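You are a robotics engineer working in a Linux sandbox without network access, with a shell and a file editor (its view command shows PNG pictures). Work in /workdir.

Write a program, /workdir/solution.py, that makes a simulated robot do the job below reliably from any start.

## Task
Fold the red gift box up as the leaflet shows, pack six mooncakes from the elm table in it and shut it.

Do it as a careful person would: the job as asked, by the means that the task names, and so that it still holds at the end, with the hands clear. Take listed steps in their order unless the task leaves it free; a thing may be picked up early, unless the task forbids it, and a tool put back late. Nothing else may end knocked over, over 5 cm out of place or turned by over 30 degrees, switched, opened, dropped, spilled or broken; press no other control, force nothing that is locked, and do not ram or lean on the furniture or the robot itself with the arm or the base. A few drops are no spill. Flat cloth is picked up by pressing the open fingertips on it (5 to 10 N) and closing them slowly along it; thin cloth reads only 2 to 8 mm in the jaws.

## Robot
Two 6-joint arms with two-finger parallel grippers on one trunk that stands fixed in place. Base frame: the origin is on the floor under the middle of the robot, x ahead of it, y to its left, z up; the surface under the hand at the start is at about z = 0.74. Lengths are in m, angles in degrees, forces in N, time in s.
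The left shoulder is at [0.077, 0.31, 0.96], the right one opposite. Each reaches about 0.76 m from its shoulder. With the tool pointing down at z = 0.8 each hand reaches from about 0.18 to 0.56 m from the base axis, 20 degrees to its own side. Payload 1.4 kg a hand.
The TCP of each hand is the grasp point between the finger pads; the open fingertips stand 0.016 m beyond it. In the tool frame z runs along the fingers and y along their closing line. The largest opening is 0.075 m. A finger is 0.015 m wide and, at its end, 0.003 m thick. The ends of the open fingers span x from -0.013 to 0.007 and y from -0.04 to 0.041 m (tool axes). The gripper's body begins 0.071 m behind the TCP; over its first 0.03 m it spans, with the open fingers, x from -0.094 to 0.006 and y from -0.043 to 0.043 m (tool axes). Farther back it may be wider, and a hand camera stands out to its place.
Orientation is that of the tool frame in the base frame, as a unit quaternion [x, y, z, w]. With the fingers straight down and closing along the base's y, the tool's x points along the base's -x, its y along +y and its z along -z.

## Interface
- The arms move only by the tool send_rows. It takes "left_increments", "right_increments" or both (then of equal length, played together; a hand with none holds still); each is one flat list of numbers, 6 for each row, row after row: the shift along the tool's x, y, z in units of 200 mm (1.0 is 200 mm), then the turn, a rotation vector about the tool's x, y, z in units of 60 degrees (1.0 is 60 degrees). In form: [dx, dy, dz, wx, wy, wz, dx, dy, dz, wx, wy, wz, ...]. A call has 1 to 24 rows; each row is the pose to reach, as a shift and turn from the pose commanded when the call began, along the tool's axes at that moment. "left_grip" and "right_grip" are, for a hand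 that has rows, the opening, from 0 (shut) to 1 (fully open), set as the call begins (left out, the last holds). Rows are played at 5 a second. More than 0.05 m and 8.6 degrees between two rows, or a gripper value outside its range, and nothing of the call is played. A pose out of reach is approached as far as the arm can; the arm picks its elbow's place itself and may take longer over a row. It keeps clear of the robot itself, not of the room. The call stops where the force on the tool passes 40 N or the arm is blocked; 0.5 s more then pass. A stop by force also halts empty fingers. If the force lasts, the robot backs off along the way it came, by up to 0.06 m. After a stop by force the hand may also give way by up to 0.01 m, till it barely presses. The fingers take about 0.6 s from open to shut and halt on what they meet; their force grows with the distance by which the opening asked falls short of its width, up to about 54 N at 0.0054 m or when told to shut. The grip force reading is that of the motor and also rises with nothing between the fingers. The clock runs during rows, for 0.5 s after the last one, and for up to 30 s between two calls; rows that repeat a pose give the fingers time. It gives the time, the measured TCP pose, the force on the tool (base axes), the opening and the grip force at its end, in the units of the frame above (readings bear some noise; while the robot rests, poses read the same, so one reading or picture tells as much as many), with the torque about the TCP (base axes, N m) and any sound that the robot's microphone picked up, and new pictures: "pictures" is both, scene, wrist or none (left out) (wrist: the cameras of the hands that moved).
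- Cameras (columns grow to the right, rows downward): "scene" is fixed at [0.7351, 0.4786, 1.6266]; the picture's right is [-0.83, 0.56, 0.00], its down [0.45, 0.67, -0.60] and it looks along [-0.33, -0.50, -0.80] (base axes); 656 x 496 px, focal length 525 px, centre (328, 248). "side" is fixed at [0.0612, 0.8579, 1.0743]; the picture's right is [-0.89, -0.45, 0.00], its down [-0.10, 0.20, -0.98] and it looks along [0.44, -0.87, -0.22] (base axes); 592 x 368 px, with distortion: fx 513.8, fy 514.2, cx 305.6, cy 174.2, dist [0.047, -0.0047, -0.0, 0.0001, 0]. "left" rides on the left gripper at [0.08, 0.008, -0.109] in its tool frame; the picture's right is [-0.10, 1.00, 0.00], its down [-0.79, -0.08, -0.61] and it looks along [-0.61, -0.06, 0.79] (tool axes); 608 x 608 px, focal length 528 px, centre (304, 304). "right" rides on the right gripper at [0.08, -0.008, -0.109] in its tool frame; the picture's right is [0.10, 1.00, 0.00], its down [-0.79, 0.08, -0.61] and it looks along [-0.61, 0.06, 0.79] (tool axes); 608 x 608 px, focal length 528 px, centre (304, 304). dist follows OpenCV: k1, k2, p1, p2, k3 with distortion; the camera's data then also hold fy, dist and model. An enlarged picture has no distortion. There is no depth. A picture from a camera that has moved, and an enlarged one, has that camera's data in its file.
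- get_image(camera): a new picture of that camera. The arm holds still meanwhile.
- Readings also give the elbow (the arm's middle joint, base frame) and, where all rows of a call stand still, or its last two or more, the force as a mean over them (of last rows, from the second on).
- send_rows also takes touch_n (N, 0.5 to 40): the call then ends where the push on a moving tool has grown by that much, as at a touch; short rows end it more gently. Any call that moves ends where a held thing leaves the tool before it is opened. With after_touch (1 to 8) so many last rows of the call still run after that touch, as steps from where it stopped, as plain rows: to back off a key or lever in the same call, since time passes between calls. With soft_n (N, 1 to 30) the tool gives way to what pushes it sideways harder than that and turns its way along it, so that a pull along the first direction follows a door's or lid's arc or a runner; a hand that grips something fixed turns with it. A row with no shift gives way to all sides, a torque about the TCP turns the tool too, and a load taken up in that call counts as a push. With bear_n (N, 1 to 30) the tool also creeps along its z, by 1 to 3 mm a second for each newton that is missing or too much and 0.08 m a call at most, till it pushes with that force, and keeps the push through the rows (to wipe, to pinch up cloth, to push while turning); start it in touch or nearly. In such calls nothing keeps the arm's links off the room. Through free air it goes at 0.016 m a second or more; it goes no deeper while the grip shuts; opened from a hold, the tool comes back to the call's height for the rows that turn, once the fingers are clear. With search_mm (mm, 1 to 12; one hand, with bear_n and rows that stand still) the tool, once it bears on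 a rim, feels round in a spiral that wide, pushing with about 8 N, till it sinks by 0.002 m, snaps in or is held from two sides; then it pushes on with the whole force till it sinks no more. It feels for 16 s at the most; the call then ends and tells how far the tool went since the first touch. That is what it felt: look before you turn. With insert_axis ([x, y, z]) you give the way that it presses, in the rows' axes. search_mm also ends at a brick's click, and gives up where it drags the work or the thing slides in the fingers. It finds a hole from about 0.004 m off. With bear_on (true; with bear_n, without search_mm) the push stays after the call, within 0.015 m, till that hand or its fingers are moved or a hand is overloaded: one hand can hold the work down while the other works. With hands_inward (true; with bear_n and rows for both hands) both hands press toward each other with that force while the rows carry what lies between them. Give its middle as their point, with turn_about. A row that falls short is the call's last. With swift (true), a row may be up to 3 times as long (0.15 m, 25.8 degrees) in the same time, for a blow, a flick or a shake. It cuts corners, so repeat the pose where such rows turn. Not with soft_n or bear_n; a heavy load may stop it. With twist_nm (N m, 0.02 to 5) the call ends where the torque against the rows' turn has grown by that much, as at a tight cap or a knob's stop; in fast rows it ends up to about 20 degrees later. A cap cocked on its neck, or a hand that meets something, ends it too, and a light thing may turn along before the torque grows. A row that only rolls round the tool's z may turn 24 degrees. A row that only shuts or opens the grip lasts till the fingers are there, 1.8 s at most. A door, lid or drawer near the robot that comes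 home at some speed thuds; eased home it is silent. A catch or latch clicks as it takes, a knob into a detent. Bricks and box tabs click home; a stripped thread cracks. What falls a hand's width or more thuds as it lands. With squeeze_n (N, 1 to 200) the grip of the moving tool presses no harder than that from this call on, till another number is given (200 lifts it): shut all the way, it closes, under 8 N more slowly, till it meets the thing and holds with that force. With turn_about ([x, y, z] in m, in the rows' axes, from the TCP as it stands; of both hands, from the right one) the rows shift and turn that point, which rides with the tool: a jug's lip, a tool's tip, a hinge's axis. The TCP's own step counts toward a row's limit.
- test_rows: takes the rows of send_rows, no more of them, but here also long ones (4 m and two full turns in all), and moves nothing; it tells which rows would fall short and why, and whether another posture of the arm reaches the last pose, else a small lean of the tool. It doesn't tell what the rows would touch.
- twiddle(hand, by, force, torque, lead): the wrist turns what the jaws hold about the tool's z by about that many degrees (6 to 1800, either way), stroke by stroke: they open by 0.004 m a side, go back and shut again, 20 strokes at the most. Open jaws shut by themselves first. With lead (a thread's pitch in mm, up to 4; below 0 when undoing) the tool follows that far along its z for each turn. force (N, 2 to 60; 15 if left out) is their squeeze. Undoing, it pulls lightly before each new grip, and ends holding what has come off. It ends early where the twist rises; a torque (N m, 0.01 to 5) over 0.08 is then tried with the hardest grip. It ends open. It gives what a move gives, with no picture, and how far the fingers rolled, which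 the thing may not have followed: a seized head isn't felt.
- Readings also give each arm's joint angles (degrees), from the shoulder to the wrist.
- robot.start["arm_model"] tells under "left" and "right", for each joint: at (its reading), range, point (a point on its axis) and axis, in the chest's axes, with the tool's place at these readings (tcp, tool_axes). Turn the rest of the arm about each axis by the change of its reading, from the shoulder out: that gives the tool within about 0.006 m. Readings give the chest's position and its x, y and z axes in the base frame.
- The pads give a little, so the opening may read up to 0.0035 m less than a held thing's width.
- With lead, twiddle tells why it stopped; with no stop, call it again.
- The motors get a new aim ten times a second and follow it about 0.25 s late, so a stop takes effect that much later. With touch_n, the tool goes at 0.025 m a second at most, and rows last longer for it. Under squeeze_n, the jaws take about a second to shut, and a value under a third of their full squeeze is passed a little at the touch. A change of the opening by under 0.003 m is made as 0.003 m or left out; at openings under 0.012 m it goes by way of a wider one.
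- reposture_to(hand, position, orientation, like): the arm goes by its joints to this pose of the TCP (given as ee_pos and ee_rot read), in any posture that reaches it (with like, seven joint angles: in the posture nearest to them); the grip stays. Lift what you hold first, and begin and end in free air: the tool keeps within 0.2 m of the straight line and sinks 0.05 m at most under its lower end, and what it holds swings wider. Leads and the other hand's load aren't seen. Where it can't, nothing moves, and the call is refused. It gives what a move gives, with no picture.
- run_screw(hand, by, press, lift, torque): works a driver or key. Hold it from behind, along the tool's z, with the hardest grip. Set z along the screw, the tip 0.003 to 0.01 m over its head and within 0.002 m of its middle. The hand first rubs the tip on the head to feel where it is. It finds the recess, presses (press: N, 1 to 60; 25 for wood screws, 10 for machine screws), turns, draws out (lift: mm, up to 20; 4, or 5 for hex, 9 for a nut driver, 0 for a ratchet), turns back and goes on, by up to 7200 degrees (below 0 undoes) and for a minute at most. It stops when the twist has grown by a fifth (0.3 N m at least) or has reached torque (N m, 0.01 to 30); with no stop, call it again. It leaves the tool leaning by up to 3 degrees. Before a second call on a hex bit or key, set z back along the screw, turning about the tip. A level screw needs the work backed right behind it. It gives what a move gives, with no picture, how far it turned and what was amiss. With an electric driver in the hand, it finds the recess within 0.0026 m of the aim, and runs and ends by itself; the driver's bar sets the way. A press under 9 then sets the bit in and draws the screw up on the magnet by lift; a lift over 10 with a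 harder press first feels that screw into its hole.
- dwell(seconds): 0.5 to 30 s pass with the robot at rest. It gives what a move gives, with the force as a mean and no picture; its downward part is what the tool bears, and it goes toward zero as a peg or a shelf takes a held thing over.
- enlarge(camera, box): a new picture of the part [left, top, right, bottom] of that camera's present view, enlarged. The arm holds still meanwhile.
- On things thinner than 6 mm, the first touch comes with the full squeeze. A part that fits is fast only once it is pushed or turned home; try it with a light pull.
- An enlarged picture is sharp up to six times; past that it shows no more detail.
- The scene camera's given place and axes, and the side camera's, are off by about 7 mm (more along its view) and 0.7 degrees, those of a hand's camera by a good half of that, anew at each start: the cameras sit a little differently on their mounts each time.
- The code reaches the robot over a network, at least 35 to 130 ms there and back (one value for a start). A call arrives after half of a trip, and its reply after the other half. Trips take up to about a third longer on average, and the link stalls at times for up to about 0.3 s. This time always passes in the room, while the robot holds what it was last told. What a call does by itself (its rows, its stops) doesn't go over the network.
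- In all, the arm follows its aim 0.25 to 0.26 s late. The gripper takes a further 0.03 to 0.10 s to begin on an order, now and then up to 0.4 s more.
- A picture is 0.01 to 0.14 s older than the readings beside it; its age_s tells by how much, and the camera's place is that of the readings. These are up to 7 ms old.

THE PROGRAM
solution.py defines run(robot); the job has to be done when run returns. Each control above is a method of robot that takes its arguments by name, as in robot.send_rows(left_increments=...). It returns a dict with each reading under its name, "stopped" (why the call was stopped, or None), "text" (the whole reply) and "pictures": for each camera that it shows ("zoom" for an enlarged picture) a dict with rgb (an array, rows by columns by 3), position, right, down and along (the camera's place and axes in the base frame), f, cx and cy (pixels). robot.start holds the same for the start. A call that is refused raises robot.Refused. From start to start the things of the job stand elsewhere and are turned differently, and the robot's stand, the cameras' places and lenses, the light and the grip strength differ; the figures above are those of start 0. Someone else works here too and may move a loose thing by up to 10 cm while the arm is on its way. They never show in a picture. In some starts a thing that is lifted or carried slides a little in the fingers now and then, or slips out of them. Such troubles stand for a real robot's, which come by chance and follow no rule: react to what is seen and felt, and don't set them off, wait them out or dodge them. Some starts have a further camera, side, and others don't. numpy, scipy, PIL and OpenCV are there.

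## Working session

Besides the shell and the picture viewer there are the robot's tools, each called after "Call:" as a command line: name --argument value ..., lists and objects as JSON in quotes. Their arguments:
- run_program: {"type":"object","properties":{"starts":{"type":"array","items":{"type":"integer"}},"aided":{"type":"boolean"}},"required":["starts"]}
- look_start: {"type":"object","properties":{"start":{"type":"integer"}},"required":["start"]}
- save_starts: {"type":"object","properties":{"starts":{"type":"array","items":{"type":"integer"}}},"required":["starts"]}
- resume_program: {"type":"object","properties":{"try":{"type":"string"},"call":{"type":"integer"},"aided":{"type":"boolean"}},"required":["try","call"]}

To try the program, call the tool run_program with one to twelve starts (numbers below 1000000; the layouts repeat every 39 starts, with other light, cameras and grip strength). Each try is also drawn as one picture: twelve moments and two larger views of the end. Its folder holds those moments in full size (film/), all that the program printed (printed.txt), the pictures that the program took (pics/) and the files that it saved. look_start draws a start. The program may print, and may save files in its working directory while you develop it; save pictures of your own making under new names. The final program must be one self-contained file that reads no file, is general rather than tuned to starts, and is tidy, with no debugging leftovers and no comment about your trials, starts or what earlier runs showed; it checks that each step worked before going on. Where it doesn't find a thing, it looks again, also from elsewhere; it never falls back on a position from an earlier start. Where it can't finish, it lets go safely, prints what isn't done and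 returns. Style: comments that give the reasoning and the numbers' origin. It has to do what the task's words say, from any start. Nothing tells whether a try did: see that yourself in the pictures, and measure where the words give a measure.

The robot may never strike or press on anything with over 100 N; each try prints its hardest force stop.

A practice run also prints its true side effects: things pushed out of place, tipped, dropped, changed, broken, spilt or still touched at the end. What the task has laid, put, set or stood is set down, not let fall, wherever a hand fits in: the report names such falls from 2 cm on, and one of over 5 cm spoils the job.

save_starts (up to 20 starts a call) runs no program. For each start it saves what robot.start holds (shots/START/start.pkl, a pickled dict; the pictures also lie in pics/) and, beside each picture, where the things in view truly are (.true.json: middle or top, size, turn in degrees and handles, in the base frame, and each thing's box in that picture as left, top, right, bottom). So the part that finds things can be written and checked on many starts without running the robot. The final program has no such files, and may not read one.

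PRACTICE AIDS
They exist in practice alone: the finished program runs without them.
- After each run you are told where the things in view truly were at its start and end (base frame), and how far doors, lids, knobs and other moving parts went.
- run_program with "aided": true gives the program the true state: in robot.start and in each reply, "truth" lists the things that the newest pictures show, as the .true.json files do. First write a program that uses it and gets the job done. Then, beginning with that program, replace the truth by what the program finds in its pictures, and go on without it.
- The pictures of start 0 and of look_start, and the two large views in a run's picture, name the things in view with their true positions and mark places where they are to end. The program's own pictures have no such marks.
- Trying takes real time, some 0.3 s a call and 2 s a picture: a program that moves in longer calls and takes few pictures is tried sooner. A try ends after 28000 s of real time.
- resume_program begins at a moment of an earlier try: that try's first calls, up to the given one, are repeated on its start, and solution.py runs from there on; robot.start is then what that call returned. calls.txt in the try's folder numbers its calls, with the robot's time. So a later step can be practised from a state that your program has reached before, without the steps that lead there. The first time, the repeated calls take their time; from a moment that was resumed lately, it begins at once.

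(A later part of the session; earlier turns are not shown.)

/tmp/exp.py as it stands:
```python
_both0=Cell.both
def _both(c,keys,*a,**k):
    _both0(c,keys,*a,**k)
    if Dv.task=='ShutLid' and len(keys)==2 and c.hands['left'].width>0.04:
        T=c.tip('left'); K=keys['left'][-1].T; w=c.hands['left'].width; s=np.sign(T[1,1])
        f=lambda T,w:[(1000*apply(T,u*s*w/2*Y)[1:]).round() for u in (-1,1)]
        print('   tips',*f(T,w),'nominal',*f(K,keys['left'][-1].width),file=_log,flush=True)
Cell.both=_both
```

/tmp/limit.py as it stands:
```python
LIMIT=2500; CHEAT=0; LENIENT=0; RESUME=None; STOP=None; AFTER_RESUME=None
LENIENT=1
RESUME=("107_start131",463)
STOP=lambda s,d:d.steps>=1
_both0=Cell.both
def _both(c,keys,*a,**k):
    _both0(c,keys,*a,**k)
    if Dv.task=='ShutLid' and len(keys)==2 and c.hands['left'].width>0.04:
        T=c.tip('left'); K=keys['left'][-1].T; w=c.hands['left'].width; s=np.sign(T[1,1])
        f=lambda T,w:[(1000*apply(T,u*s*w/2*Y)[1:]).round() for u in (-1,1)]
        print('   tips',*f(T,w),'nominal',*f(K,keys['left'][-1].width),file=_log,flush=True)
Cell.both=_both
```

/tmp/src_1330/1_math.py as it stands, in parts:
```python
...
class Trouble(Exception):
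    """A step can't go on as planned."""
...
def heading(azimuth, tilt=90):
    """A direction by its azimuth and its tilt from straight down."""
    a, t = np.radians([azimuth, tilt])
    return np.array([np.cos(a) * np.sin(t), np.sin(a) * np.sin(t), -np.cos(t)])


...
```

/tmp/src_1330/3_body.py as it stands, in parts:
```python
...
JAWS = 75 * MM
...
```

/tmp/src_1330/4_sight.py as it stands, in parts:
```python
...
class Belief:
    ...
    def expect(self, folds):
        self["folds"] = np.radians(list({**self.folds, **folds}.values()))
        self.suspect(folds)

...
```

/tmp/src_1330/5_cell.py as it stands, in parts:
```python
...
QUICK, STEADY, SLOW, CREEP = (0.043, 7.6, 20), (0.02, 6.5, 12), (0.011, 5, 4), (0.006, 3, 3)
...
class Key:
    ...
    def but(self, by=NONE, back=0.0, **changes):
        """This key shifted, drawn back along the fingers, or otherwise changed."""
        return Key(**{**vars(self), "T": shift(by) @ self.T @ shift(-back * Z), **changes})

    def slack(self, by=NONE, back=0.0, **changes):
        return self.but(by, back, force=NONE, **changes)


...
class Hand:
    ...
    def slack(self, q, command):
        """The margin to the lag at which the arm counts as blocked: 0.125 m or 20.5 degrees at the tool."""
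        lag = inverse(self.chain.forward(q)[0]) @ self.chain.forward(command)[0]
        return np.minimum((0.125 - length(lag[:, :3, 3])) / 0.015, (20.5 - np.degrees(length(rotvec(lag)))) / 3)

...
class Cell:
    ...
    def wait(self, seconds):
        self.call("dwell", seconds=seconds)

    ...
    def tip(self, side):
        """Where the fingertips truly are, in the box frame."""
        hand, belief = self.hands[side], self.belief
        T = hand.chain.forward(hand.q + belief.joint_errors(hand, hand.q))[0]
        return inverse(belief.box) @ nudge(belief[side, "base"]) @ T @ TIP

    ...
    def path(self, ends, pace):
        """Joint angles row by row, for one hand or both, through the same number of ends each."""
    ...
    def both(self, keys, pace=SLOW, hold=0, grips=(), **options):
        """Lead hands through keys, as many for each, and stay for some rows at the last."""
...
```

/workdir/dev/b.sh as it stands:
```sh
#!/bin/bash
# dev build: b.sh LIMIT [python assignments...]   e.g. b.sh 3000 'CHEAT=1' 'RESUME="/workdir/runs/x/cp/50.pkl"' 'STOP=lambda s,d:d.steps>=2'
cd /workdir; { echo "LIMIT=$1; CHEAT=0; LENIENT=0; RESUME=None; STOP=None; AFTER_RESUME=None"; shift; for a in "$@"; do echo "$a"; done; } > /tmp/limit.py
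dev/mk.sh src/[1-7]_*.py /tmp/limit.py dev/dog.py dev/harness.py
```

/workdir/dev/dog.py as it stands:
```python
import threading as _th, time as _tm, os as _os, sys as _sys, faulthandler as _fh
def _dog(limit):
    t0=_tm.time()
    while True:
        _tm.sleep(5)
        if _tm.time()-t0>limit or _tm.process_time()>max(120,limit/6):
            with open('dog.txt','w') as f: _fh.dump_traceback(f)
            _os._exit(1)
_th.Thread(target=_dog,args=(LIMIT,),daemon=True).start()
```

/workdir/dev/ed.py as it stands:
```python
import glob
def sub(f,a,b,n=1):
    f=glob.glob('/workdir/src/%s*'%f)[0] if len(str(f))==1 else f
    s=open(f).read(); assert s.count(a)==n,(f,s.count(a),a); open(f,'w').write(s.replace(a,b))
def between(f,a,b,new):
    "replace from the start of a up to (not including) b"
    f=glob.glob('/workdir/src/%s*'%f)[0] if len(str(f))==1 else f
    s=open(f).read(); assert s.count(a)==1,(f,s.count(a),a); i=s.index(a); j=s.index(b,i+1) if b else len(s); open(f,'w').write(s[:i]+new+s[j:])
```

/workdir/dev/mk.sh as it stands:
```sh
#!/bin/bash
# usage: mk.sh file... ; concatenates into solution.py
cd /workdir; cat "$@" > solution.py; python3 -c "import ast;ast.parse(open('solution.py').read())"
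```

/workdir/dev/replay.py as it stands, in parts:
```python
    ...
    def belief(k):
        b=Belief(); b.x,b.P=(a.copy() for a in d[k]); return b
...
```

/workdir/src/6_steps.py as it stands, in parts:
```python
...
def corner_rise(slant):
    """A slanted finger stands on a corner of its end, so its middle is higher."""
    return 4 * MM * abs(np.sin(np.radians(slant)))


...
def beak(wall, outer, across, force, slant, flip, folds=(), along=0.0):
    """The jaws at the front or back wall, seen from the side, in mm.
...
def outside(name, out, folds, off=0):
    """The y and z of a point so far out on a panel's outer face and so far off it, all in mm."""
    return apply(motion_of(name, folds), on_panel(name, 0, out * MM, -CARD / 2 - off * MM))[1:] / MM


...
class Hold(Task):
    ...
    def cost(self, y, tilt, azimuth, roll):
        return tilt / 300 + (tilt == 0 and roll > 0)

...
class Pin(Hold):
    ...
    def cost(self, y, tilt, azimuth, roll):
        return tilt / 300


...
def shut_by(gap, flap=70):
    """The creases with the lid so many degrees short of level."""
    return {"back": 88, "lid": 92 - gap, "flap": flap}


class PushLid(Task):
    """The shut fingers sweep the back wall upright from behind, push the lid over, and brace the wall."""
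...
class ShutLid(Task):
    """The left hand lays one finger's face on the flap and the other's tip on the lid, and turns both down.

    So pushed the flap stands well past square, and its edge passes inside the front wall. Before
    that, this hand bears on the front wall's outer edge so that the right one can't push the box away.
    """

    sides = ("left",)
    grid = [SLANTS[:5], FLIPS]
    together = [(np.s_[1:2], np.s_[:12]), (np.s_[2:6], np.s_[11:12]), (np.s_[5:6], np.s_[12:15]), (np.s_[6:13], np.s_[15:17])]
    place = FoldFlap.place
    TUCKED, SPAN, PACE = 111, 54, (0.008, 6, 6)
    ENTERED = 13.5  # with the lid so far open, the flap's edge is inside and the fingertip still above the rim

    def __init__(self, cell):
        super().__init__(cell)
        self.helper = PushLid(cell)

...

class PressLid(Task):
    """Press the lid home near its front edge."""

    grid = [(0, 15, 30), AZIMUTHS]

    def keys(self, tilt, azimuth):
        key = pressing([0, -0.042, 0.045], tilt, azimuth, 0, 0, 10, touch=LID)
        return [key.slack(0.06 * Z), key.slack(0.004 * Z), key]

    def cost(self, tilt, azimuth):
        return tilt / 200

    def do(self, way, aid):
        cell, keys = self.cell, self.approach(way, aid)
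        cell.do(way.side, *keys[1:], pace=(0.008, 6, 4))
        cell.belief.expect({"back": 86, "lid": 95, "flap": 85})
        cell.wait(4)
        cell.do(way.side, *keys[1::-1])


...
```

Call:
resume_program --try "107_start131" --call 463 --aided true

```text
start 131: the program ran to its end; ended at 962 s after 28 calls; force stops 0; side effects: none; picture: runs/116_start131/film.png
truly, at the start (base frame, m): red gift box middle [0.503, 0.068, 0.742], turned 170.0 degrees; mooncake middle [0.571, -0.279, 0.753], turned 38.0 degrees; red gift box inside top [0.503, 0.067, 0.743], turned 170.0 degrees; mooncake middle [0.431, -0.335, 0.753], turned -5.0 degrees; mooncake middle [0.604, 0.269, 0.753], turned 3.0 degrees; mooncake middle [0.354, -0.298, 0.753], turned -41.0 degrees; mooncake middle [0.406, 0.282, 0.753], turned -58.0 degrees; mooncake middle [0.505, 0.305, 0.753], turned -48.0 degrees; red gift box right lid wing middle [0.366, -0.098, 0.741], turned to 0.0 degrees (shut 90.0, open 0.0); red gift box right side middle [0.387, 0.088, 0.742], turned to 0.0 degrees (shut 90.0, open 0.0); red gift box lid flap middle [0.458, -0.197, 0.741], turned to 0.0 degrees (shut 90.0, open 0.0); red gift box right front ear middle [0.404, 0.183, 0.741], turned to 0.0 degrees (shut 90.0, open 0.0); red gift box lid middle [0.472, -0.113, 0.741], turned to 0.0 degrees (shut 90.0, open 0.0); red gift box right back ear middle [0.372, -0.005, 0.742], turned to 0.0 degrees (shut 90.0, open 0.0); red gift box back wall middle [0.487, -0.025, 0.742], turned to -0.0 degrees (shut 90.0, open 0.0); red gift box front wall middle [0.519, 0.162, 0.742], turned to 0.0 degrees (shut 90.0, open 0.0)
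truly, at the end (base frame, m): red gift box middle [0.43, 0.07, 0.741], turned -175.0 degrees; mooncake middle [0.498, 0.038, 0.756], turned -21.0 degrees; red gift box inside top [0.43, 0.069, 0.743], turned -175.0 degrees; mooncake middle [0.483, 0.099, 0.756], turned -118.0 degrees; mooncake middle [0.435, 0.037, 0.756], turned 53.0 degrees; mooncake middle [0.428, 0.092, 0.756], turned 89.0 degrees; mooncake middle [0.375, 0.033, 0.756], turned 105.0 degrees; mooncake middle [0.371, 0.088, 0.756], turned 69.0 degrees; red gift box wall top middle [0.424, 0.141, 0.783], turned to 78.7 degrees (shut 90.0, open 0.0); red gift box right lid wing middle [0.344, -0.01, 0.842], turned to 88.6 degrees (shut 90.0, open 0.0); red gift box front wall middle [0.424, 0.145, 0.762], turned to 89.4 degrees (shut 90.0, open 0.0); red gift box inner wall middle [0.424, 0.137, 0.764], turned to 100.1 degrees (shut 90.0, open 0.0); red gift box right side middle [0.334, 0.062, 0.762], turned to 88.6 degrees (shut 90.0, open 0.0); red gift box lid flap middle [0.435, 0.009, 0.916], turned to 58.0 degrees (shut 90.0, open 0.0); red gift box lid middle [0.438, -0.018, 0.841], turned to 48.9 degrees (shut 90.0, open 0.0); green lead middle [0.393, 0.445, 0.742]
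truly, parts that move: red gift box right lid wing turns from 90 (shut) to 0 (open) degrees: 0 at the start, 0 to 88.6 on the way, 88.6 at the end; red gift box right side turns from 90 (shut) to 0 (open) degrees: 0 at the start, 0 to 88.6 on the way, 88.6 at the end; red gift box lid flap turns from 90 (shut) to 0 (open) degrees: 0 at the start, 0 to 108.6 on the way, 58 at the end; red gift box right front ear turns from 90 (shut) to 0 (open) degrees: 0 at the start, 0 to 0 on the way, 0 at the end; red gift box lid turns from 90 (shut) to 0 (open) degrees: 0 at the start, 0 to 85 on the way, 48.9 at the end; red gift box right back ear turns from 90 (shut) to 0 (open) degrees: 0 at the start, 0 to 94.5 on the way, 90 at the end; red gift box back wall turns from 90 (shut) to 0 (open) degrees: -0 at the start, -0 to 90.8 on the way, 80.1 at the end; red gift box front wall turns from 90 (shut) to 0 (open) degrees: 0 at the start, 0 to 90.6 on the way, 89.4 at the end
```

```bash
cd /workdir; cat runs/116_start131/calls.log | tail -n 28 | cut -c1-200
```

```text
475 938 l[4] [ -2. -58. 148.] w54.2 F[-0.  0.  0.] B(-15,-1,-0)   
476 938 get_image {'camera': 'left'} 
## glance ('left',) err(15,0,0.2)   (np.float64(49.09939450750002), np.float64(51.04651525134156))
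477 940 l[7] [  2. -65.  84.] w54.2 F[ 1. -1.  3.] B(-15,0,-0) li70  
478 943 r[9] [ -1. 105.  33.] w0.0 F[1. 1. 2.] B(-15,0,-0)   
479 944 r[2] [ 2. 77. 30.] w0.0 F[1. 1. 2.] B(-14,-3,-0)   
480 945 l[5] [  0. -41.  76.] w54.3 F[ 4. -4.  1.] r[5] [ 2. 76. 30.] w0.0 F[1. 2. 1.] B(-14,-3,-0) fl73  
   tips [-68.  76.] [-14.  76.] nominal [-67.  81.] [-13.  80.]
481 947 l[7] [  0. -26.  74.] w54.9 F[-0. -7.  3.] r[7] [ 3. 74. 30.] w0.0 F[1. 7. 1.] B(-15,-4,-0) ba87 fl109 li72 beN89 beF89  
   tips [-54.  75.] [ 1. 74.] nominal [-53.  78.] [ 1. 76.]
482 949 l[3] [ -0. -29.  66.] w54.9 F[-1. -6.  3.] r[3] [ 3. 74. 30.] w0.0 F[ 1.  9. -0.] B(-15,-4,-0) li77  
   tips [-56.  65.] [-1. 67.] nominal [-56.  67.] [-2. 70.]
483 950 l[3] [ -0. -31.  57.] w54.9 F[-0. -5.  3.] r[3] [ 3. 74. 30.] w0.0 F[1. 9. 1.] B(-15,-4,-0) li83  
   tips [-58.  53.] [-3. 61.] nominal [-57.  56.] [-4. 64.]
484 952 l[9] [ -1. -43.  60.] w74.9 F[-1.  1.  2.] r[9] [ 3. 69. 31.] w0.0 F[0. 1. 1.] B(-14,-9,-1) ba91 fl76 li76  
   tips [-81.  61.] [-6. 60.] nominal [-85.  65.] [-10.  63.]
485 954 l[4] [ -1. -46.  50.] w74.7 F[1. 0. 8.] r[4] [ 3. 69. 31.] w0.0 F[1. 1. 0.] B(-14,-9,-1) li85 fl42  
   tips [-83.  52.] [-9. 48.] nominal [-87.  52.] [-12.  45.]
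486 957 dwell {'seconds': 3} fr89 ri79 in100 ba91 li85 fl41 beN90 beF90
487 959 l[6] [  5. -48. 104.] w74.7 F[ 0.  1. -0.] r[6] [ -1. 120.  90.] w0.0 F[-1. -0. -3.] B(-14,-9,-1) fl57 li66 ba80  
   tips [-86. 107.] [-11. 101.] nominal [-87. 112.] [-12. 105.]
488 962 l[12] [ 140. -207.  240.] w74.7 F[-0. -0.  1.] r[12] [190. 290. 237.] w74.5 F[-0.  0. -0.] B(-14,-9,-1) li49  
489 962 enlarge  
490 962 get_image {'camera': 'left'} 
491 962 get_image {'camera': 'right'} 
##   look@491 t=962 v3 1.0s B(0.415,0.068,185) fr89 ri79 in100 ba80 li49 fl58 sN89 sF89 feN90 feF90 beN90 beF90 wN89 wF89 | err(15,0,-0.4)  STALE? ba=52 VISION FAIL cakes 0+6
## STOP before ShutLid
## [sim 962 calls 491 real 95 cpu 2 rss 313]
```

```bash
cd /workdir; cat > /tmp/e1.py <<'EOF'
import sys; sys.path.insert(0,'/workdir/dev')
from ed import *
between(6,'''    TUCKED, SPAN, PACE = 111''','''    def cost(self, slant, flip):
        return abs(slant) / 300

    def do(self, way, aid):
        cell, left''','''    SPAN, PACE = 54, (0.008, 6, 6)

    def __init__(self, cell):
        super().__init__(cell)
        self.helper = PushLid(cell)

    def keys(self, slant, flip):
        def key(gap, force, angle=19, span=self.SPAN, short=0, up=0):
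            """The inner fingertip on the lid, and the outer one so many degrees below the lid's plane."""
            inner = outside("lid", 138 - self.SPAN / np.cos(np.radians(19)) + short, shut_by(gap)) + (0, up)
            across = span * heading(angle - gap)[:2]
            jaws = beak("front", (inner - across) * [-1, 1], across, force, slant, flip,
                        shut_by(gap, 70 if short > 10 else 90 + max(angle, 0)))
            # On the wide lid the whole corner of a slanted finger tells.
            return jaws.but(corner_rise(slant) * Z, at=jaws.width / 2 * np.sign(jaws.T[1, 1]) * Y)

        # At a gap of 10 degrees the flap's edge is inside while the outer fingertip is still above the
        # rim. There the jaws open, since that finger would jam in the box or drag the flap out again.
        seat, ready = beak("front", (76, 36), (7, 7.5), (0, -8), slant, flip), key(21, (0, 0), short=36, up=60)
        return [seat.slack([0, -0.012, 0.04]), seat, seat.slack([0, -0.04, 0.004], 0.022), ready.but(-0.05 * Y), ready,
                key(21, (0, -3), short=36), key(22, (2, -3), short=14),
                key(23, (7, -4)), key(16, (7, -4), 18), key(10.5, (7, -4), 16),
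                key(9.5, (0, -4), 9, 75, 1), key(5, (0, -7), 2, 75, 1), key(1, (0, -8), -4, 75, 1), key(1, (0, 0), -4, 75, 1, 60)]

''')
between(6,'''        for extra in (0, 2, 4):
            for key in left[7:10]:''','''        cell.both({"left": left[11:13]''','''
        def tuck(key, extra):
            cell.both({"left": [key.but(force=key.force + extra * Y)],
                       "right": [right[16].but(force=right[16].force - extra * Y)]}, self.PACE, hold=1)
            return key.T[2, 3] - cell.tip("left")[2, 3]

        for extra in (0, 2, 4):
            sag = np.clip(tuck(left[7], extra), 0, 0.008)
            tuck(left[8].but(sag * Z), extra)
            # If the flap has landed on the rim, it holds the hand some 9 mm too high.
            if tuck(left[9].but(sag * Z), extra) - sag > -0.005:
                break
        else:
            raise Trouble("the flap doesn't go in")
        cell.belief.expect({"back": 86, "lid": 92, "flap": 87})
        eased = right[16].but(force=right[16].force / 4)
        cell.both({"left": [left[10].but(sag * Z)], "right": [eased]}, self.PACE, 2, {"left": JAWS})
''')
EOF
python3 /tmp/e1.py;  dev/b.sh 2500 'LENIENT=1' 'RESUME=("107_start131",463)' 'STOP=lambda s,d:d.steps>=1' "$(cat /tmp/exp.py)"
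```

```text
(no output)
```

Call:
resume_program --try "107_start131" --call 463 --aided true

```text
start 131: the program ran to its end; ended at 962 s after 28 calls; force stops 0; side effects: none; picture: runs/117_start131/film.png
truly, at the start (base frame, m): red gift box middle [0.503, 0.068, 0.742], turned 170.0 degrees; mooncake middle [0.571, -0.279, 0.753], turned 38.0 degrees; red gift box inside top [0.503, 0.067, 0.743], turned 170.0 degrees; mooncake middle [0.431, -0.335, 0.753], turned -5.0 degrees; mooncake middle [0.604, 0.269, 0.753], turned 3.0 degrees; mooncake middle [0.354, -0.298, 0.753], turned -41.0 degrees; mooncake middle [0.406, 0.282, 0.753], turned -58.0 degrees; mooncake middle [0.505, 0.305, 0.753], turned -48.0 degrees; red gift box right lid wing middle [0.366, -0.098, 0.741], turned to 0.0 degrees (shut 90.0, open 0.0); red gift box right side middle [0.387, 0.088, 0.742], turned to 0.0 degrees (shut 90.0, open 0.0); red gift box lid flap middle [0.458, -0.197, 0.741], turned to 0.0 degrees (shut 90.0, open 0.0); red gift box right front ear middle [0.404, 0.183, 0.741], turned to 0.0 degrees (shut 90.0, open 0.0); red gift box lid middle [0.472, -0.113, 0.741], turned to 0.0 degrees (shut 90.0, open 0.0); red gift box right back ear middle [0.372, -0.005, 0.742], turned to 0.0 degrees (shut 90.0, open 0.0); red gift box back wall middle [0.487, -0.025, 0.742], turned to -0.0 degrees (shut 90.0, open 0.0); red gift box front wall middle [0.519, 0.162, 0.742], turned to 0.0 degrees (shut 90.0, open 0.0)
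truly, at the end (base frame, m): red gift box middle [0.431, 0.071, 0.741], turned -175.0 degrees; mooncake middle [0.5, 0.039, 0.756], turned -21.0 degrees; mooncake middle [0.484, 0.099, 0.756], turned -118.0 degrees; mooncake middle [0.437, 0.037, 0.756], turned 53.0 degrees; mooncake middle [0.429, 0.093, 0.756], turned 89.0 degrees; mooncake middle [0.376, 0.033, 0.756], turned 106.0 degrees; mooncake middle [0.372, 0.088, 0.756], turned 69.0 degrees; red gift box wall top middle [0.425, 0.141, 0.783], turned to 79.3 degrees (shut 90.0, open 0.0); red gift box lid flap middle [0.426, 0.133, 0.769], turned to 87.1 degrees (shut 90.0, open 0.0); red gift box front wall middle [0.425, 0.145, 0.762], turned to 89.4 degrees (shut 90.0, open 0.0); red gift box inner wall middle [0.425, 0.138, 0.764], turned to 99.5 degrees (shut 90.0, open 0.0); red gift box right lid wing middle [0.34, 0.058, 0.769], turned to 88.6 degrees (shut 90.0, open 0.0); red gift box right side middle [0.335, 0.062, 0.762], turned to 89.3 degrees (shut 90.0, open 0.0); red gift box lid middle [0.432, 0.063, 0.784], turned to 92.0 degrees (shut 90.0, open 0.0); green lead middle [0.393, 0.445, 0.742]; red gift box left front ear middle [0.496, 0.148, 0.762], turned to 89.5 degrees (shut 90.0, open 0.0)
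truly, parts that move: red gift box right lid wing turns from 90 (shut) to 0 (open) degrees: 0 at the start, 0 to 88.6 on the way, 88.6 at the end; red gift box right side turns from 90 (shut) to 0 (open) degrees: 0 at the start, 0 to 89.3 on the way, 89.3 at the end; red gift box lid flap turns from 90 (shut) to 0 (open) degrees: 0 at the start, 0 to 107.3 on the way, 87.1 at the end; red gift box right front ear turns from 90 (shut) to 0 (open) degrees: 0 at the start, 0 to 0 on the way, 0 at the end; red gift box lid turns from 90 (shut) to 0 (open) degrees: 0 at the start, 0 to 92.2 on the way, 92 at the end; red gift box right back ear turns from 90 (shut) to 0 (open) degrees: 0 at the start, 0 to 95.8 on the way, 89.3 at the end; red gift box back wall turns from 90 (shut) to 0 (open) degrees: -0 at the start, -0 to 90.9 on the way, 86.8 at the end; red gift box front wall turns from 90 (shut) to 0 (open) degrees: 0 at the start, 0 to 90.6 on the way, 89.4 at the end
```

```bash
cd /workdir; cat runs/117_start131/calls.log | tail -n 26 | cut -c1-200;  dev/b.sh 2500 'LENIENT=1' 'RESUME=("107_start131",463)' 'STOP=lambda s,d:d.steps>=2' "$(cat /tmp/exp.py)" 'ShutLid.grid=[(35,-35),FLIPS]'
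```

```text
## glance ('left',) err(15,-0,-0.7)   (np.float64(70.48845312402304), np.float64(72.74180491200431))
477 940 l[7] [  2. -64.  84.] w54.2 F[-3.  2.  2.] B(-15,0,1) li70  
478 943 r[9] [ -3. 105.  33.] w0.0 F[0. 1. 2.] B(-15,0,1)   
479 944 r[2] [ 3. 78. 31.] w0.0 F[2. 0. 2.] B(-15,-2,1)   
480 945 l[5] [ -1. -38.  77.] w54.3 F[-4.  0.  2.] r[5] [ 3. 78. 30.] w0.0 F[1. 3. 1.] B(-15,-2,1) beN90 beF90  
   tips [-65.  78.] [-11.  76.] nominal [-66.  82.] [-12.  79.]
481 947 l[7] [ -1. -26.  76.] w54.9 F[ 2. -7.  4.] r[7] [ 2. 75. 31.] w0.0 F[1. 8. 1.] B(-16,-3,-0) ba88 fl107  
   tips [-53.  77.] [ 2. 75.] nominal [-52.  79.] [ 2. 75.]
482 948 l[3] [ -2. -29.  65.] w54.9 F[-1. -6.  4.] r[3] [ 2. 75. 31.] w0.0 F[2. 7. 1.] B(-16,-3,-0) li77  
   tips [-56.  64.] [-1. 66.] nominal [-56.  65.] [-2. 67.]
483 950 l[3] [ -2. -30.  57.] w54.9 F[-1. -6.  4.] r[3] [ 2. 75. 31.] w0.0 F[1. 8. 3.] B(-16,-3,-0) li82  
   tips [-57.  55.] [-3. 60.] nominal [-57.  54.] [-4. 59.]
484 952 l[9] [ -3. -37.  58.] w75.0 F[-0.  1.  3.] r[9] [ 3. 70. 31.] w0.0 F[-0.  1.  0.] B(-15,-9,-1) ba91 li76 fl95  
   tips [-74.  57.] [ 1. 59.] nominal [-80.  59.] [-5. 58.]
485 953 l[3] [ -3. -40.  43.] w75.0 F[-3.  2.  5.] r[3] [ 3. 70. 31.] w0.0 F[-0.  0.  2.] B(-15,-9,-1) li92 fl88  
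   tips [-78.  45.] [-3. 40.] nominal [-81.  52.] [-6. 45.]
486 957 dwell {'seconds': 3} fr89 ri79 in100 ba91 li92 fl88 beN90 beF90
487 958 l[6] [  5. -44. 105.] w74.9 F[-3.  3. -1.] r[6] [  0. 120.  90.] w0.0 F[-0. -0. -2.] B(-15,-9,-1) ba87  
   tips [-82. 108.] [ -7. 101.] nominal [-81. 112.] [ -6. 105.]
488 962 l[12] [ 140. -206.  241.] w74.9 F[-0.  0.  0.] r[12] [192. 291. 237.] w74.5 F[ 0. -1.  0.] B(-15,-9,-1)   
489 962 enlarge  
490 962 get_image {'camera': 'left'} 
491 962 get_image {'camera': 'right'} 
##   look@491 t=962 v3 0.6s B(0.416,0.068,185) fr89 ri79 in100 ba87 li92 fl87 sN89 sF89 feN90 feF90 beN89 beF89 wN89 wF89 | err(15,1,-0.1) fl-34 VISION FAIL cakes 0+6
## STOP before PressLid
## [sim 962 calls 491 real 87 cpu 2 rss 206]
```

Call:
resume_program --try "107_start131" --call 463 --aided true

```text
start 131: the program ran to its end; ended at 944 s after 25 calls; force stops 1, the hardest at 40 N; side effects: none; picture: runs/118_start131/film.png
truly, at the start (base frame, m): red gift box middle [0.503, 0.068, 0.742], turned 170.0 degrees; mooncake middle [0.571, -0.279, 0.753], turned 38.0 degrees; red gift box inside top [0.503, 0.067, 0.743], turned 170.0 degrees; mooncake middle [0.431, -0.335, 0.753], turned -5.0 degrees; mooncake middle [0.604, 0.269, 0.753], turned 3.0 degrees; mooncake middle [0.354, -0.298, 0.753], turned -41.0 degrees; mooncake middle [0.406, 0.282, 0.753], turned -58.0 degrees; mooncake middle [0.505, 0.305, 0.753], turned -48.0 degrees; red gift box right lid wing middle [0.366, -0.098, 0.741], turned to 0.0 degrees (shut 90.0, open 0.0); red gift box right side middle [0.387, 0.088, 0.742], turned to 0.0 degrees (shut 90.0, open 0.0); red gift box lid flap middle [0.458, -0.197, 0.741], turned to 0.0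 degrees (shut 90.0, open 0.0); red gift box right front ear middle [0.404, 0.183, 0.741], turned to 0.0 degrees (shut 90.0, open 0.0); red gift box lid middle [0.472, -0.113, 0.741], turned to 0.0 degrees (shut 90.0, open 0.0); red gift box right back ear middle [0.372, -0.005, 0.742], turned to 0.0 degrees (shut 90.0, open 0.0); red gift box back wall middle [0.487, -0.025, 0.742], turned to -0.0 degrees (shut 90.0, open 0.0); red gift box front wall middle [0.519, 0.162, 0.742], turned to 0.0 degrees (shut 90.0, open 0.0)
truly, at the end (base frame, m): red gift box middle [0.433, 0.096, 0.741], turned -177.0 degrees; mooncake middle [0.5, 0.063, 0.756], turned -23.0 degrees; red gift box inside top [0.433, 0.095, 0.743], turned -177.0 degrees; mooncake middle [0.487, 0.123, 0.756], turned -120.0 degrees; mooncake middle [0.437, 0.065, 0.756], turned 51.0 degrees; mooncake middle [0.432, 0.12, 0.756], turned 86.0 degrees; mooncake middle [0.376, 0.063, 0.756], turned 103.0 degrees; mooncake middle [0.375, 0.118, 0.756], turned 67.0 degrees; red gift box lid flap middle [0.443, -0.101, 0.878], turned to 70.9 degrees (shut 90.0, open 0.0); red gift box right lid wing middle [0.348, -0.055, 0.828], turned to 88.6 degrees (shut 90.0, open 0.0); red gift box wall top middle [0.43, 0.167, 0.783], turned to 84.5 degrees (shut 90.0, open 0.0); red gift box right side middle [0.337, 0.091, 0.762], turned to 88.8 degrees (shut 90.0, open 0.0); red gift box front wall middle [0.43, 0.17, 0.762], turned to 89.3 degrees (shut 90.0, open 0.0); red gift box inner wall middle [0.43, 0.163, 0.763], turned to 94.5 degrees (shut 90.0, open 0.0); red gift box lid middle [0.441, -0.059, 0.815], turned to 9.0 degrees (shut 90.0, open 0.0); green lead middle [0.393, 0.445, 0.742]
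truly, parts that move: red gift box right lid wing turns from 90 (shut) to 0 (open) degrees: 0 at the start, 0 to 88.6 on the way, 88.6 at the end; red gift box right side turns from 90 (shut) to 0 (open) degrees: 0 at the start, 0 to 88.8 on the way, 88.8 at the end; red gift box lid flap turns from 90 (shut) to 0 (open) degrees: 0 at the start, 0 to 71 on the way, 70.9 at the end; red gift box right front ear turns from 90 (shut) to 0 (open) degrees: 0 at the start, 0 to 0 on the way, 0 at the end; red gift box lid turns from 90 (shut) to 0 (open) degrees: 0 at the start, 0 to 15.7 on the way, 9 at the end; red gift box right back ear turns from 90 (shut) to 0 (open) degrees: 0 at the start, 0 to 89.1 on the way, 87 at the end; red gift box back wall turns from 90 (shut) to 0 (open) degrees: -0 at the start, -0 to 85.4 on the way, 49.2 at the end; red gift box front wall turns from 90 (shut) to 0 (open) degrees: 0 at the start, 0 to 90.6 on the way, 89.3 at the end
ShutLid: stopped in row 3 (left hand): the force on the tool passed its limit at 40 N (the readings are from after the stop); the commanded pose is now the measured one
```

```bash
cd /workdir; cat runs/118_start131/calls.log | tail -n 26 | cut -c1-200
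```

```text
471 920 l[10] [ 158. -189.  240.] w74.7 F[-2.  0.  1.] B(-17,-2,1) fl71 wN89 li8  
472 920 enlarge  
473 920 get_image {'camera': 'left'} 
474 920 get_image {'camera': 'right'} 
##   look@474 t=920 v3 1.4s B(0.422,0.060,181) fr89 ri78 in100 ba13 li8 fl71 sN88 sF89 feN90 feF90 beN87 beF87 wN89 wF89 | err(15,2,-0.4)   cakes 0+6
## ShutLid@474 0.55 left (35, -1) (55, 0, 1)  [real 20 cpu 4]
475 924 l[11] [ -2. -85.  83.] w10.7 F[ 0. -1. -1.] r[11] [ -0. 288.  47.] w0.0 F[ 0.  0. -1.] B(-15,-2,0) wF89  
476 924 get_image {'camera': 'left'} 
## glance ('left',) err(14,3,-0.6)   (np.float64(62.61167886698159), np.float64(64.55693288302191))
477 927 l[10] [  1. -76.  40.] w11.2 F[ 1. -2. 10.] B(-14,-2,1)   
478 929 r[4] [  0. 228.  31.] w0.0 F[-1.  0. -0.] B(-14,-2,1)   
479 934 l[24] [  2. -73.  41.] w11.1 F[-1. -5.  7.] r[24] [ 0. 76. 57.] w0.0 F[2. 3. 3.] B(-14,-2,1) ba85 li16 beF89 beN89  
480 936 l[3] [ -8. -76.  49.] w10.3 F[ 1. -3.  2.] r[3] [-6. 81. 42.] w0.0 F[-1.  1. -1.] B(-16,-3,1) ri84 ba80 in94 li9 stopped in row 3 (left hand): the force on the tool passed its limit at 40 N (t
##    call 480 stopped in row 3 (left hand): the force on the tool passed its limit at 40 N (the readings are from after the   
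##   TROUBLE@480 stopped in row 3 (left hand): the force on the tool passed its limit at 40 N (the readings are from after the stop); the commanded pose is now the measured one in ['do:2185', '_both:2
481 937 l[3] [ -6. -75.  47.] w24.3 F[ 0. -1.  1.] B(-16,-7,1) ba75  
482 938 l[4] [  37. -108.   74.] w24.3 F[-1.  1. -1.] B(-12,-22,3) ba58 beF87 beN87  
483 940 r[3] [-5. 79. 39.] w23.9 F[-0.  1. -0.] B(-12,-37,3) ba56  
484 941 r[4] [ -2. 118.  82.] w24.1 F[-1. -0. -0.] B(-11,-37,3) ba49  
485 944 l[10] [ 163. -192.  238.] w75.0 F[ 0. -0. -1.] r[10] [162. 310. 239.] w75.0 F[-0. -1.  1.] B(-11,-37,3)   
486 944 enlarge  
487 944 get_image {'camera': 'left'} 
488 944 get_image {'camera': 'right'} 
##   look@488 t=944 v3 1.6s B(0.419,0.093,182) fr89 ri84 in94 ba49 li9 fl71 sN89 sF89 feN90 feF90 beN87 beF87 wN89 wF89 | err(14,2,-0.5) fl+10 ri-4 in+4 li-6  cakes 0+6
## STOP before ShutLid
## [sim 944 calls 488 real 53 cpu 6 rss 323]
```

```bash
cd /workdir; ls runs/118_start131; grep -c . runs/118_start131/calls.txt; tail -n 12 runs/118_start131/calls.txt | cut -c1-300; grep -h "passed its limit" runs/10[0-9]_start*/out.txt | cut -c1-120 | grep TROUBLE | sort | uniq -c | head -20; for f in runs/10[037]_start*/out.txt; do awk '/^[A-Za-z0-9]+@[0-9]+ /{t=$1} /TROUBLE.*passed its limit/{print FILENAME, t}' $f; done
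```

```text
calls.log
calls.txt
cp
film
film.png
out.txt
pics
printed.txt
rec
solution.py
488
477 927.2 s send_rows
478 928.6 s send_rows
479 934.0 s send_rows
480 935.6 s send_rows
481 937.0 s send_rows
482 938.3 s send_rows
483 939.5 s send_rows
484 940.8 s send_rows
485 943.5 s send_rows
486 943.6 s enlarge
487 943.6 s get_image
488 943.7 s get_image
      1   TROUBLE@110 stopped in row 11 (left hand): the force on the tool passed its limit at 40 N (the readings are from after
      1   TROUBLE@267 stopped in row 2 (left hand): the force on the tool passed its limit at 40 N (the readings are from after 
      1   TROUBLE@27 stopped in row 2 (right hand): the force on the tool passed its limit at 40 N (the readings are from after 
runs/100_start63/out.txt sF@102
runs/100_start65/out.txt RaiseSides@20
runs/103_start123/out.txt RollFront@248
```

```bash
cd /workdir; cat > /tmp/e1.py <<'EOF'
import sys; sys.path.insert(0,'/workdir/dev')
from ed import *
sub(6,'''key(10.5, (7, -4), 16),
                key(9.5, (0, -4), 9, 75, 1), key(5,''','''key(10.5, (7, -4), 16), key(9.5, (2, -4), 15),
                key(8, (0, -4), 9, 75, 1), key(5,''')
between(6,'''        cell.both({"left": [left[10].but(sag * Z)]''','''

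class PressLid''','''        cell.both({"left": [left[10].but(sag * Z)], "right": [eased]}, self.PACE)
        cell.do("left", left[11].but(sag * Z), *left[12:14], pace=self.PACE, grip=JAWS)
        cell.wait(3)
        cell.both({"left": [left[13].slack(), left[14]], "right": right[17:]}, STEADY)
''')
sub(6,'(np.s_[6:13], np.s_[15:17])','(np.s_[6:14], np.s_[15:17])')
EOF
python3 /tmp/e1.py; sed -i "s/len(keys)==2 and c.hands/'left' in keys and c.hands/" /tmp/exp.py;  dev/b.sh 2500 'LENIENT=1' 'RESUME=("107_start131",463)' 'STOP=lambda s,d:d.steps>=1' "$(cat /tmp/exp.py)"
```

```text
(no output)
```

Call:
resume_program --try "107_start131" --call 463 --aided true

```text
start 131: the program ran to its end; ended at 961 s after 28 calls; force stops 0; side effects: none; picture: runs/119_start131/film.png
truly, at the start (base frame, m): red gift box middle [0.503, 0.068, 0.742], turned 170.0 degrees; mooncake middle [0.571, -0.279, 0.753], turned 38.0 degrees; red gift box inside top [0.503, 0.067, 0.743], turned 170.0 degrees; mooncake middle [0.431, -0.335, 0.753], turned -5.0 degrees; mooncake middle [0.604, 0.269, 0.753], turned 3.0 degrees; mooncake middle [0.354, -0.298, 0.753], turned -41.0 degrees; mooncake middle [0.406, 0.282, 0.753], turned -58.0 degrees; mooncake middle [0.505, 0.305, 0.753], turned -48.0 degrees; red gift box right lid wing middle [0.366, -0.098, 0.741], turned to 0.0 degrees (shut 90.0, open 0.0); red gift box right side middle [0.387, 0.088, 0.742], turned to 0.0 degrees (shut 90.0, open 0.0); red gift box lid flap middle [0.458, -0.197, 0.741], turned to 0.0 degrees (shut 90.0, open 0.0); red gift box right front ear middle [0.404, 0.183, 0.741], turned to 0.0 degrees (shut 90.0, open 0.0); red gift box lid middle [0.472, -0.113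, 0.741], turned to 0.0 degrees (shut 90.0, open 0.0); red gift box right back ear middle [0.372, -0.005, 0.742], turned to 0.0 degrees (shut 90.0, open 0.0); red gift box back wall middle [0.487, -0.025, 0.742], turned to -0.0 degrees (shut 90.0, open 0.0); red gift box front wall middle [0.519, 0.162, 0.742], turned to 0.0 degrees (shut 90.0, open 0.0)
truly, at the end (base frame, m): red gift box middle [0.432, 0.065, 0.741], turned -174.0 degrees; mooncake middle [0.501, 0.034, 0.756], turned -20.0 degrees; mooncake middle [0.483, 0.094, 0.756], turned -117.0 degrees; mooncake middle [0.438, 0.032, 0.756], turned 54.0 degrees; mooncake middle [0.429, 0.087, 0.756], turned 90.0 degrees; mooncake middle [0.377, 0.027, 0.756], turned 107.0 degrees; mooncake middle [0.372, 0.081, 0.756], turned 70.0 degrees; red gift box wall top middle [0.424, 0.135, 0.783], turned to 78.9 degrees (shut 90.0, open 0.0); red gift box front wall middle [0.424, 0.138, 0.762], turned to 89.4 degrees (shut 90.0, open 0.0); red gift box lid flap middle [0.425, 0.127, 0.769], turned to 86.9 degrees (shut 90.0, open 0.0); red gift box inner wall middle [0.424, 0.131, 0.764], turned to 99.9 degrees (shut 90.0, open 0.0); red gift box right lid wing middle [0.34, 0.051, 0.768], turned to 88.6 degrees (shut 90.0, open 0.0); red gift box right side middle [0.335, 0.054, 0.762], turned to 89.3 degrees (shut 90.0, open 0.0); green lead middle [0.393, 0.445, 0.742]; red gift box lid middle [0.432, 0.057, 0.784], turned to 92.2 degrees (shut 90.0, open 0.0); red gift box left front ear middle [0.495, 0.143, 0.762], turned to 89.5 degrees (shut 90.0, open 0.0)
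truly, parts that move: red gift box right lid wing turns from 90 (shut) to 0 (open) degrees: 0 at the start, 0 to 88.6 on the way, 88.6 at the end; red gift box right side turns from 90 (shut) to 0 (open) degrees: 0 at the start, 0 to 89.3 on the way, 89.3 at the end; red gift box lid flap turns from 90 (shut) to 0 (open) degrees: 0 at the start, 0 to 107.1 on the way, 86.9 at the end; red gift box right front ear turns from 90 (shut) to 0 (open) degrees: 0 at the start, 0 to 0 on the way, 0 at the end; red gift box lid turns from 90 (shut) to 0 (open) degrees: 0 at the start, 0 to 92.2 on the way, 92.2 at the end; red gift box right back ear turns from 90 (shut) to 0 (open) degrees: 0 at the start, 0 to 97.5 on the way, 89.3 at the end; red gift box back wall turns from 90 (shut) to 0 (open) degrees: -0 at the start, -0 to 90.9 on the way, 86.8 at the end; red gift box front wall turns from 90 (shut) to 0 (open) degrees: 0 at the start, 0 to 90.6 on the way, 89.4 at the end
```

```bash
cd /workdir; cat runs/119_start131/calls.log | tail -n 24 | cut -c1-200;  dev/b.sh 2500 'LENIENT=1' 'RESUME=("107_start131",463)' 'STOP=lambda s,d:d.steps>=2' "$(cat /tmp/exp.py)" 'ShutLid.grid=[(35,-35),FLIPS]'
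```

```text
478 943 r[9] [ -2. 105.  32.] w0.0 F[1. 0. 1.] B(-15,-0,1)   
479 944 r[2] [ 2. 77. 31.] w0.0 F[ 1.  1. -0.] B(-15,-2,-0)   
480 945 l[5] [ -1. -38.  77.] w54.3 F[ 0. -3.  2.] r[5] [ 2. 77. 31.] w0.0 F[1. 3. 1.] B(-15,-2,-0) fl75 beN90 beF90  
   tips [-65.  79.] [-11.  76.] nominal [-66.  82.] [-12.  79.]
481 947 l[7] [ -1. -26.  75.] w54.9 F[ 0. -8.  4.] r[7] [ 2. 75. 31.] w0.0 F[3. 9. 2.] B(-15,-2,-0) fl107  
   tips [-54.  77.] [ 1. 74.] nominal [-52.  79.] [ 2. 75.]
482 948 l[3] [ -1. -29.  66.] w54.9 F[-1. -6.  4.] r[3] [ 2. 75. 31.] w0.0 F[2. 9. 2.] B(-15,-2,-0) li76  
   tips [-56.  65.] [-2. 67.] nominal [-56.  66.] [-2. 67.]
483 950 l[3] [ -2. -30.  58.] w54.9 F[-2. -6.  5.] r[3] [ 2. 75. 31.] w0.0 F[1. 9. 1.] B(-15,-2,-0) li80  
   tips [-58.  55.] [-3. 61.] nominal [-57.  55.] [-4. 60.]
484 951 l[4] [ -2. -33.  57.] w55.0 F[ 2. -3.  3.] r[4] [ 0. 77. 29.] w0.0 F[-0.  2.  1.] B(-15,-2,-0)   
   tips [-60.  54.] [-5. 60.] nominal [-58.  53.] [-4. 59.]
485 953 l[6] [ -1. -41.  43.] w75.0 F[ 1. -0.  5.] B(-15,-3,-0) li92 fl89  
   tips [-79.  46.] [-4. 40.] nominal [-81.  52.] [-6. 45.]
486 956 dwell {'seconds': 3} fr89 ri79 in100 ba91 li92 fl88 beN90 beF90
487 958 l[6] [  4. -44. 105.] w75.0 F[ 0. -0. -0.] r[6] [ -0. 119.  89.] w0.0 F[-2. -2. -2.] B(-15,-3,-0) ba87 fl87  
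   tips [-81. 108.] [ -6. 102.] nominal [-81. 112.] [ -6. 105.]
488 961 l[12] [ 138. -207.  240.] w75.0 F[-1. -1.  2.] r[12] [193. 293. 239.] w74.5 F[-0. -0. -1.] B(-15,-3,-0)   
489 961 enlarge  
490 961 get_image {'camera': 'left'} 
491 961 get_image {'camera': 'right'} 
##   look@491 t=961 v3 1.1s B(0.417,0.062,186) fr89 ri79 in100 ba87 li92 fl87 sN89 sF89 feN90 feF90 beN89 beF89 wN89 wF89 | err(15,1,-0.1) fl-31 VISION FAIL cakes 0+6
## STOP before PressLid
## [sim 961 calls 491 real 81 cpu 2 rss 313]
```

Call:
resume_program --try "107_start131" --call 463 --aided true

```text
start 131: the program ran to its end; ended at 979 s after 38 calls; force stops 0; side effects: none; picture: runs/120_start131/film.png
truly, at the start (base frame, m): red gift box middle [0.503, 0.068, 0.742], turned 170.0 degrees; mooncake middle [0.571, -0.279, 0.753], turned 38.0 degrees; red gift box inside top [0.503, 0.067, 0.743], turned 170.0 degrees; mooncake middle [0.431, -0.335, 0.753], turned -5.0 degrees; mooncake middle [0.604, 0.269, 0.753], turned 3.0 degrees; mooncake middle [0.354, -0.298, 0.753], turned -41.0 degrees; mooncake middle [0.406, 0.282, 0.753], turned -58.0 degrees; mooncake middle [0.505, 0.305, 0.753], turned -48.0 degrees; red gift box right lid wing middle [0.366, -0.098, 0.741], turned to 0.0 degrees (shut 90.0, open 0.0); red gift box right side middle [0.387, 0.088, 0.742], turned to 0.0 degrees (shut 90.0, open 0.0); red gift box lid flap middle [0.458, -0.197, 0.741], turned to 0.0 degrees (shut 90.0, open 0.0); red gift box right front ear middle [0.404, 0.183, 0.741], turned to 0.0 degrees (shut 90.0, open 0.0); red gift box lid middle [0.472, -0.113, 0.741], turned to 0.0 degrees (shut 90.0, open 0.0); red gift box right back ear middle [0.372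, -0.005, 0.742], turned to 0.0 degrees (shut 90.0, open 0.0); red gift box back wall middle [0.487, -0.025, 0.742], turned to -0.0 degrees (shut 90.0, open 0.0); red gift box front wall middle [0.519, 0.162, 0.742], turned to 0.0 degrees (shut 90.0, open 0.0)
truly, at the end (base frame, m): red gift box middle [0.437, 0.062, 0.741], turned -179.0 degrees; mooncake middle [0.502, 0.027, 0.756], turned -25.0 degrees; mooncake middle [0.491, 0.088, 0.756], turned -123.0 degrees; mooncake middle [0.439, 0.03, 0.756], turned 49.0 degrees; mooncake middle [0.436, 0.085, 0.756], turned 84.0 degrees; mooncake middle [0.378, 0.031, 0.756], turned 101.0 degrees; mooncake middle [0.379, 0.086, 0.756], turned 65.0 degrees; red gift box wall top middle [0.436, 0.133, 0.783], turned to 82.9 degrees (shut 90.0, open 0.0); red gift box front wall middle [0.436, 0.137, 0.762], turned to 89.3 degrees (shut 90.0, open 0.0); red gift box lid flap middle [0.436, 0.125, 0.769], turned to 86.9 degrees (shut 90.0, open 0.0); red gift box right lid wing middle [0.344, 0.057, 0.768], turned to 88.4 degrees (shut 90.0, open 0.0); red gift box inner wall middle [0.436, 0.129, 0.763], turned to 96.0 degrees (shut 90.0, open 0.0); red gift box right side middle [0.34, 0.061, 0.762], turned to 89.3 degrees (shut 90.0, open 0.0); green lead middle [0.393, 0.445, 0.742]; red gift box lid middle [0.437, 0.055, 0.784], turned to 92.2 degrees (shut 90.0, open 0.0); red gift box right back ear middle [0.364, -0.01, 0.762], turned to 89.3 degrees (shut 90.0, open 0.0)
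truly, parts that move: red gift box right lid wing turns from 90 (shut) to 0 (open) degrees: 0 at the start, 0 to 88.6 on the way, 88.4 at the end; red gift box right side turns from 90 (shut) to 0 (open) degrees: 0 at the start, 0 to 89.3 on the way, 89.3 at the end; red gift box lid flap turns from 90 (shut) to 0 (open) degrees: 0 at the start, 0 to 98.5 on the way, 86.9 at the end; red gift box right front ear turns from 90 (shut) to 0 (open) degrees: 0 at the start, 0 to 0 on the way, 0 at the end; red gift box lid turns from 90 (shut) to 0 (open) degrees: 0 at the start, 0 to 92.3 on the way, 92.2 at the end; red gift box right back ear turns from 90 (shut) to 0 (open) degrees: 0 at the start, 0 to 90.3 on the way, 89.3 at the end; red gift box back wall turns from 90 (shut) to 0 (open) degrees: -0 at the start, -0 to 90.6 on the way, 86.8 at the end; red gift box front wall turns from 90 (shut) to 0 (open) degrees: 0 at the start, 0 to 89.6 on the way, 89.3 at the end
```

```bash
cd /workdir; cat runs/120_start131/calls.log | tail -n 26 | cut -c1-200
```

```text
487 958 l[7] [  6. -64.  85.] w54.0 F[ 2. -2.  2.] B(-15,-1,0) li72 in96  
   tips [-90.  86.] [-37.  84.] nominal [-87.  92.] [-33.  90.]
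488 960 r[9] [ -3. 107.  31.] w0.0 F[1. 1. 1.] B(-15,-1,0)   
489 961 r[2] [ 2. 74. 29.] w0.0 F[-2.  1.  1.] B(-15,-4,0)   
490 962 l[5] [  7. -40.  78.] w54.0 F[ 1. -1.  1.] r[5] [ 3. 74. 28.] w0.0 F[2. 2. 1.] B(-15,-4,0)   
   tips [-66.  80.] [-13.  77.] nominal [-66.  87.] [-12.  84.]
491 964 l[7] [  6. -27.  76.] w54.3 F[ 0. -7.  3.] r[7] [ 3. 74. 28.] w0.0 F[ 2.  8. -0.] B(-15,-4,0) ba85 fl98 li78  
   tips [-54.  78.] [-0. 74.] nominal [-52.  84.] [ 2. 80.]
492 966 l[3] [  6. -30.  66.] w54.5 F[ 0. -5.  2.] r[3] [ 3. 73. 28.] w0.0 F[ 1.  8. -1.] B(-15,-4,0) li82  
   tips [-58.  66.] [-3. 67.] nominal [-56.  74.] [-2. 76.]
493 967 l[3] [  6. -32.  59.] w54.5 F[-0. -6.  3.] r[3] [ 3. 73. 28.] w0.0 F[0. 7. 1.] B(-15,-4,0) li86  
   tips [-59.  57.] [-5. 61.] nominal [-57.  64.] [-4. 69.]
494 968 l[5] [  6. -34.  57.] w54.6 F[-0. -2.  5.] r[5] [ 2. 75. 27.] w0.0 F[0. 3. 1.] B(-15,-4,0)   
   tips [-62.  55.] [-7. 59.] nominal [-58.  62.] [-4. 67.]
495 970 l[8] [  9. -45.  46.] w74.6 F[ 2. -1.  7.] B(-14,-6,0) ba91 fl88 li92  
   tips [-83.  49.] [-8. 43.] nominal [-81.  56.] [-6. 50.]
496 974 dwell {'seconds': 3} fr89 ri83 in96 ba90 li92 fl88 beN90 beF90
497 976 l[7] [  3. -44. 109.] w74.6 F[-0. -0. -1.] r[7] [  3. 117.  89.] w0.0 F[-1. -0. -1.] B(-15,-6,0) ba87  
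   tips [-81. 112.] [ -7. 106.] nominal [-81. 116.] [ -6. 110.]
498 979 l[11] [ 158. -196.  241.] w74.6 F[-0.  0.  0.] r[11] [166. 303. 241.] w74.7 F[-0. -1.  1.] B(-15,-6,0)   
499 979 enlarge  
500 979 get_image {'camera': 'left'} 
501 979 get_image {'camera': 'right'} 
##   look@501 t=979 v3 1.0s B(0.421,0.060,180) fr89 ri83 in96 ba87 li92 fl87 sN89 sF89 feN90 feF90 beN89 beF89 wN88 wF89 | err(16,2,-0.6) fl-34 VISION FAIL cakes 0+6
## STOP before PressLid
## [sim 979 calls 501 real 108 cpu 6 rss 316]
```

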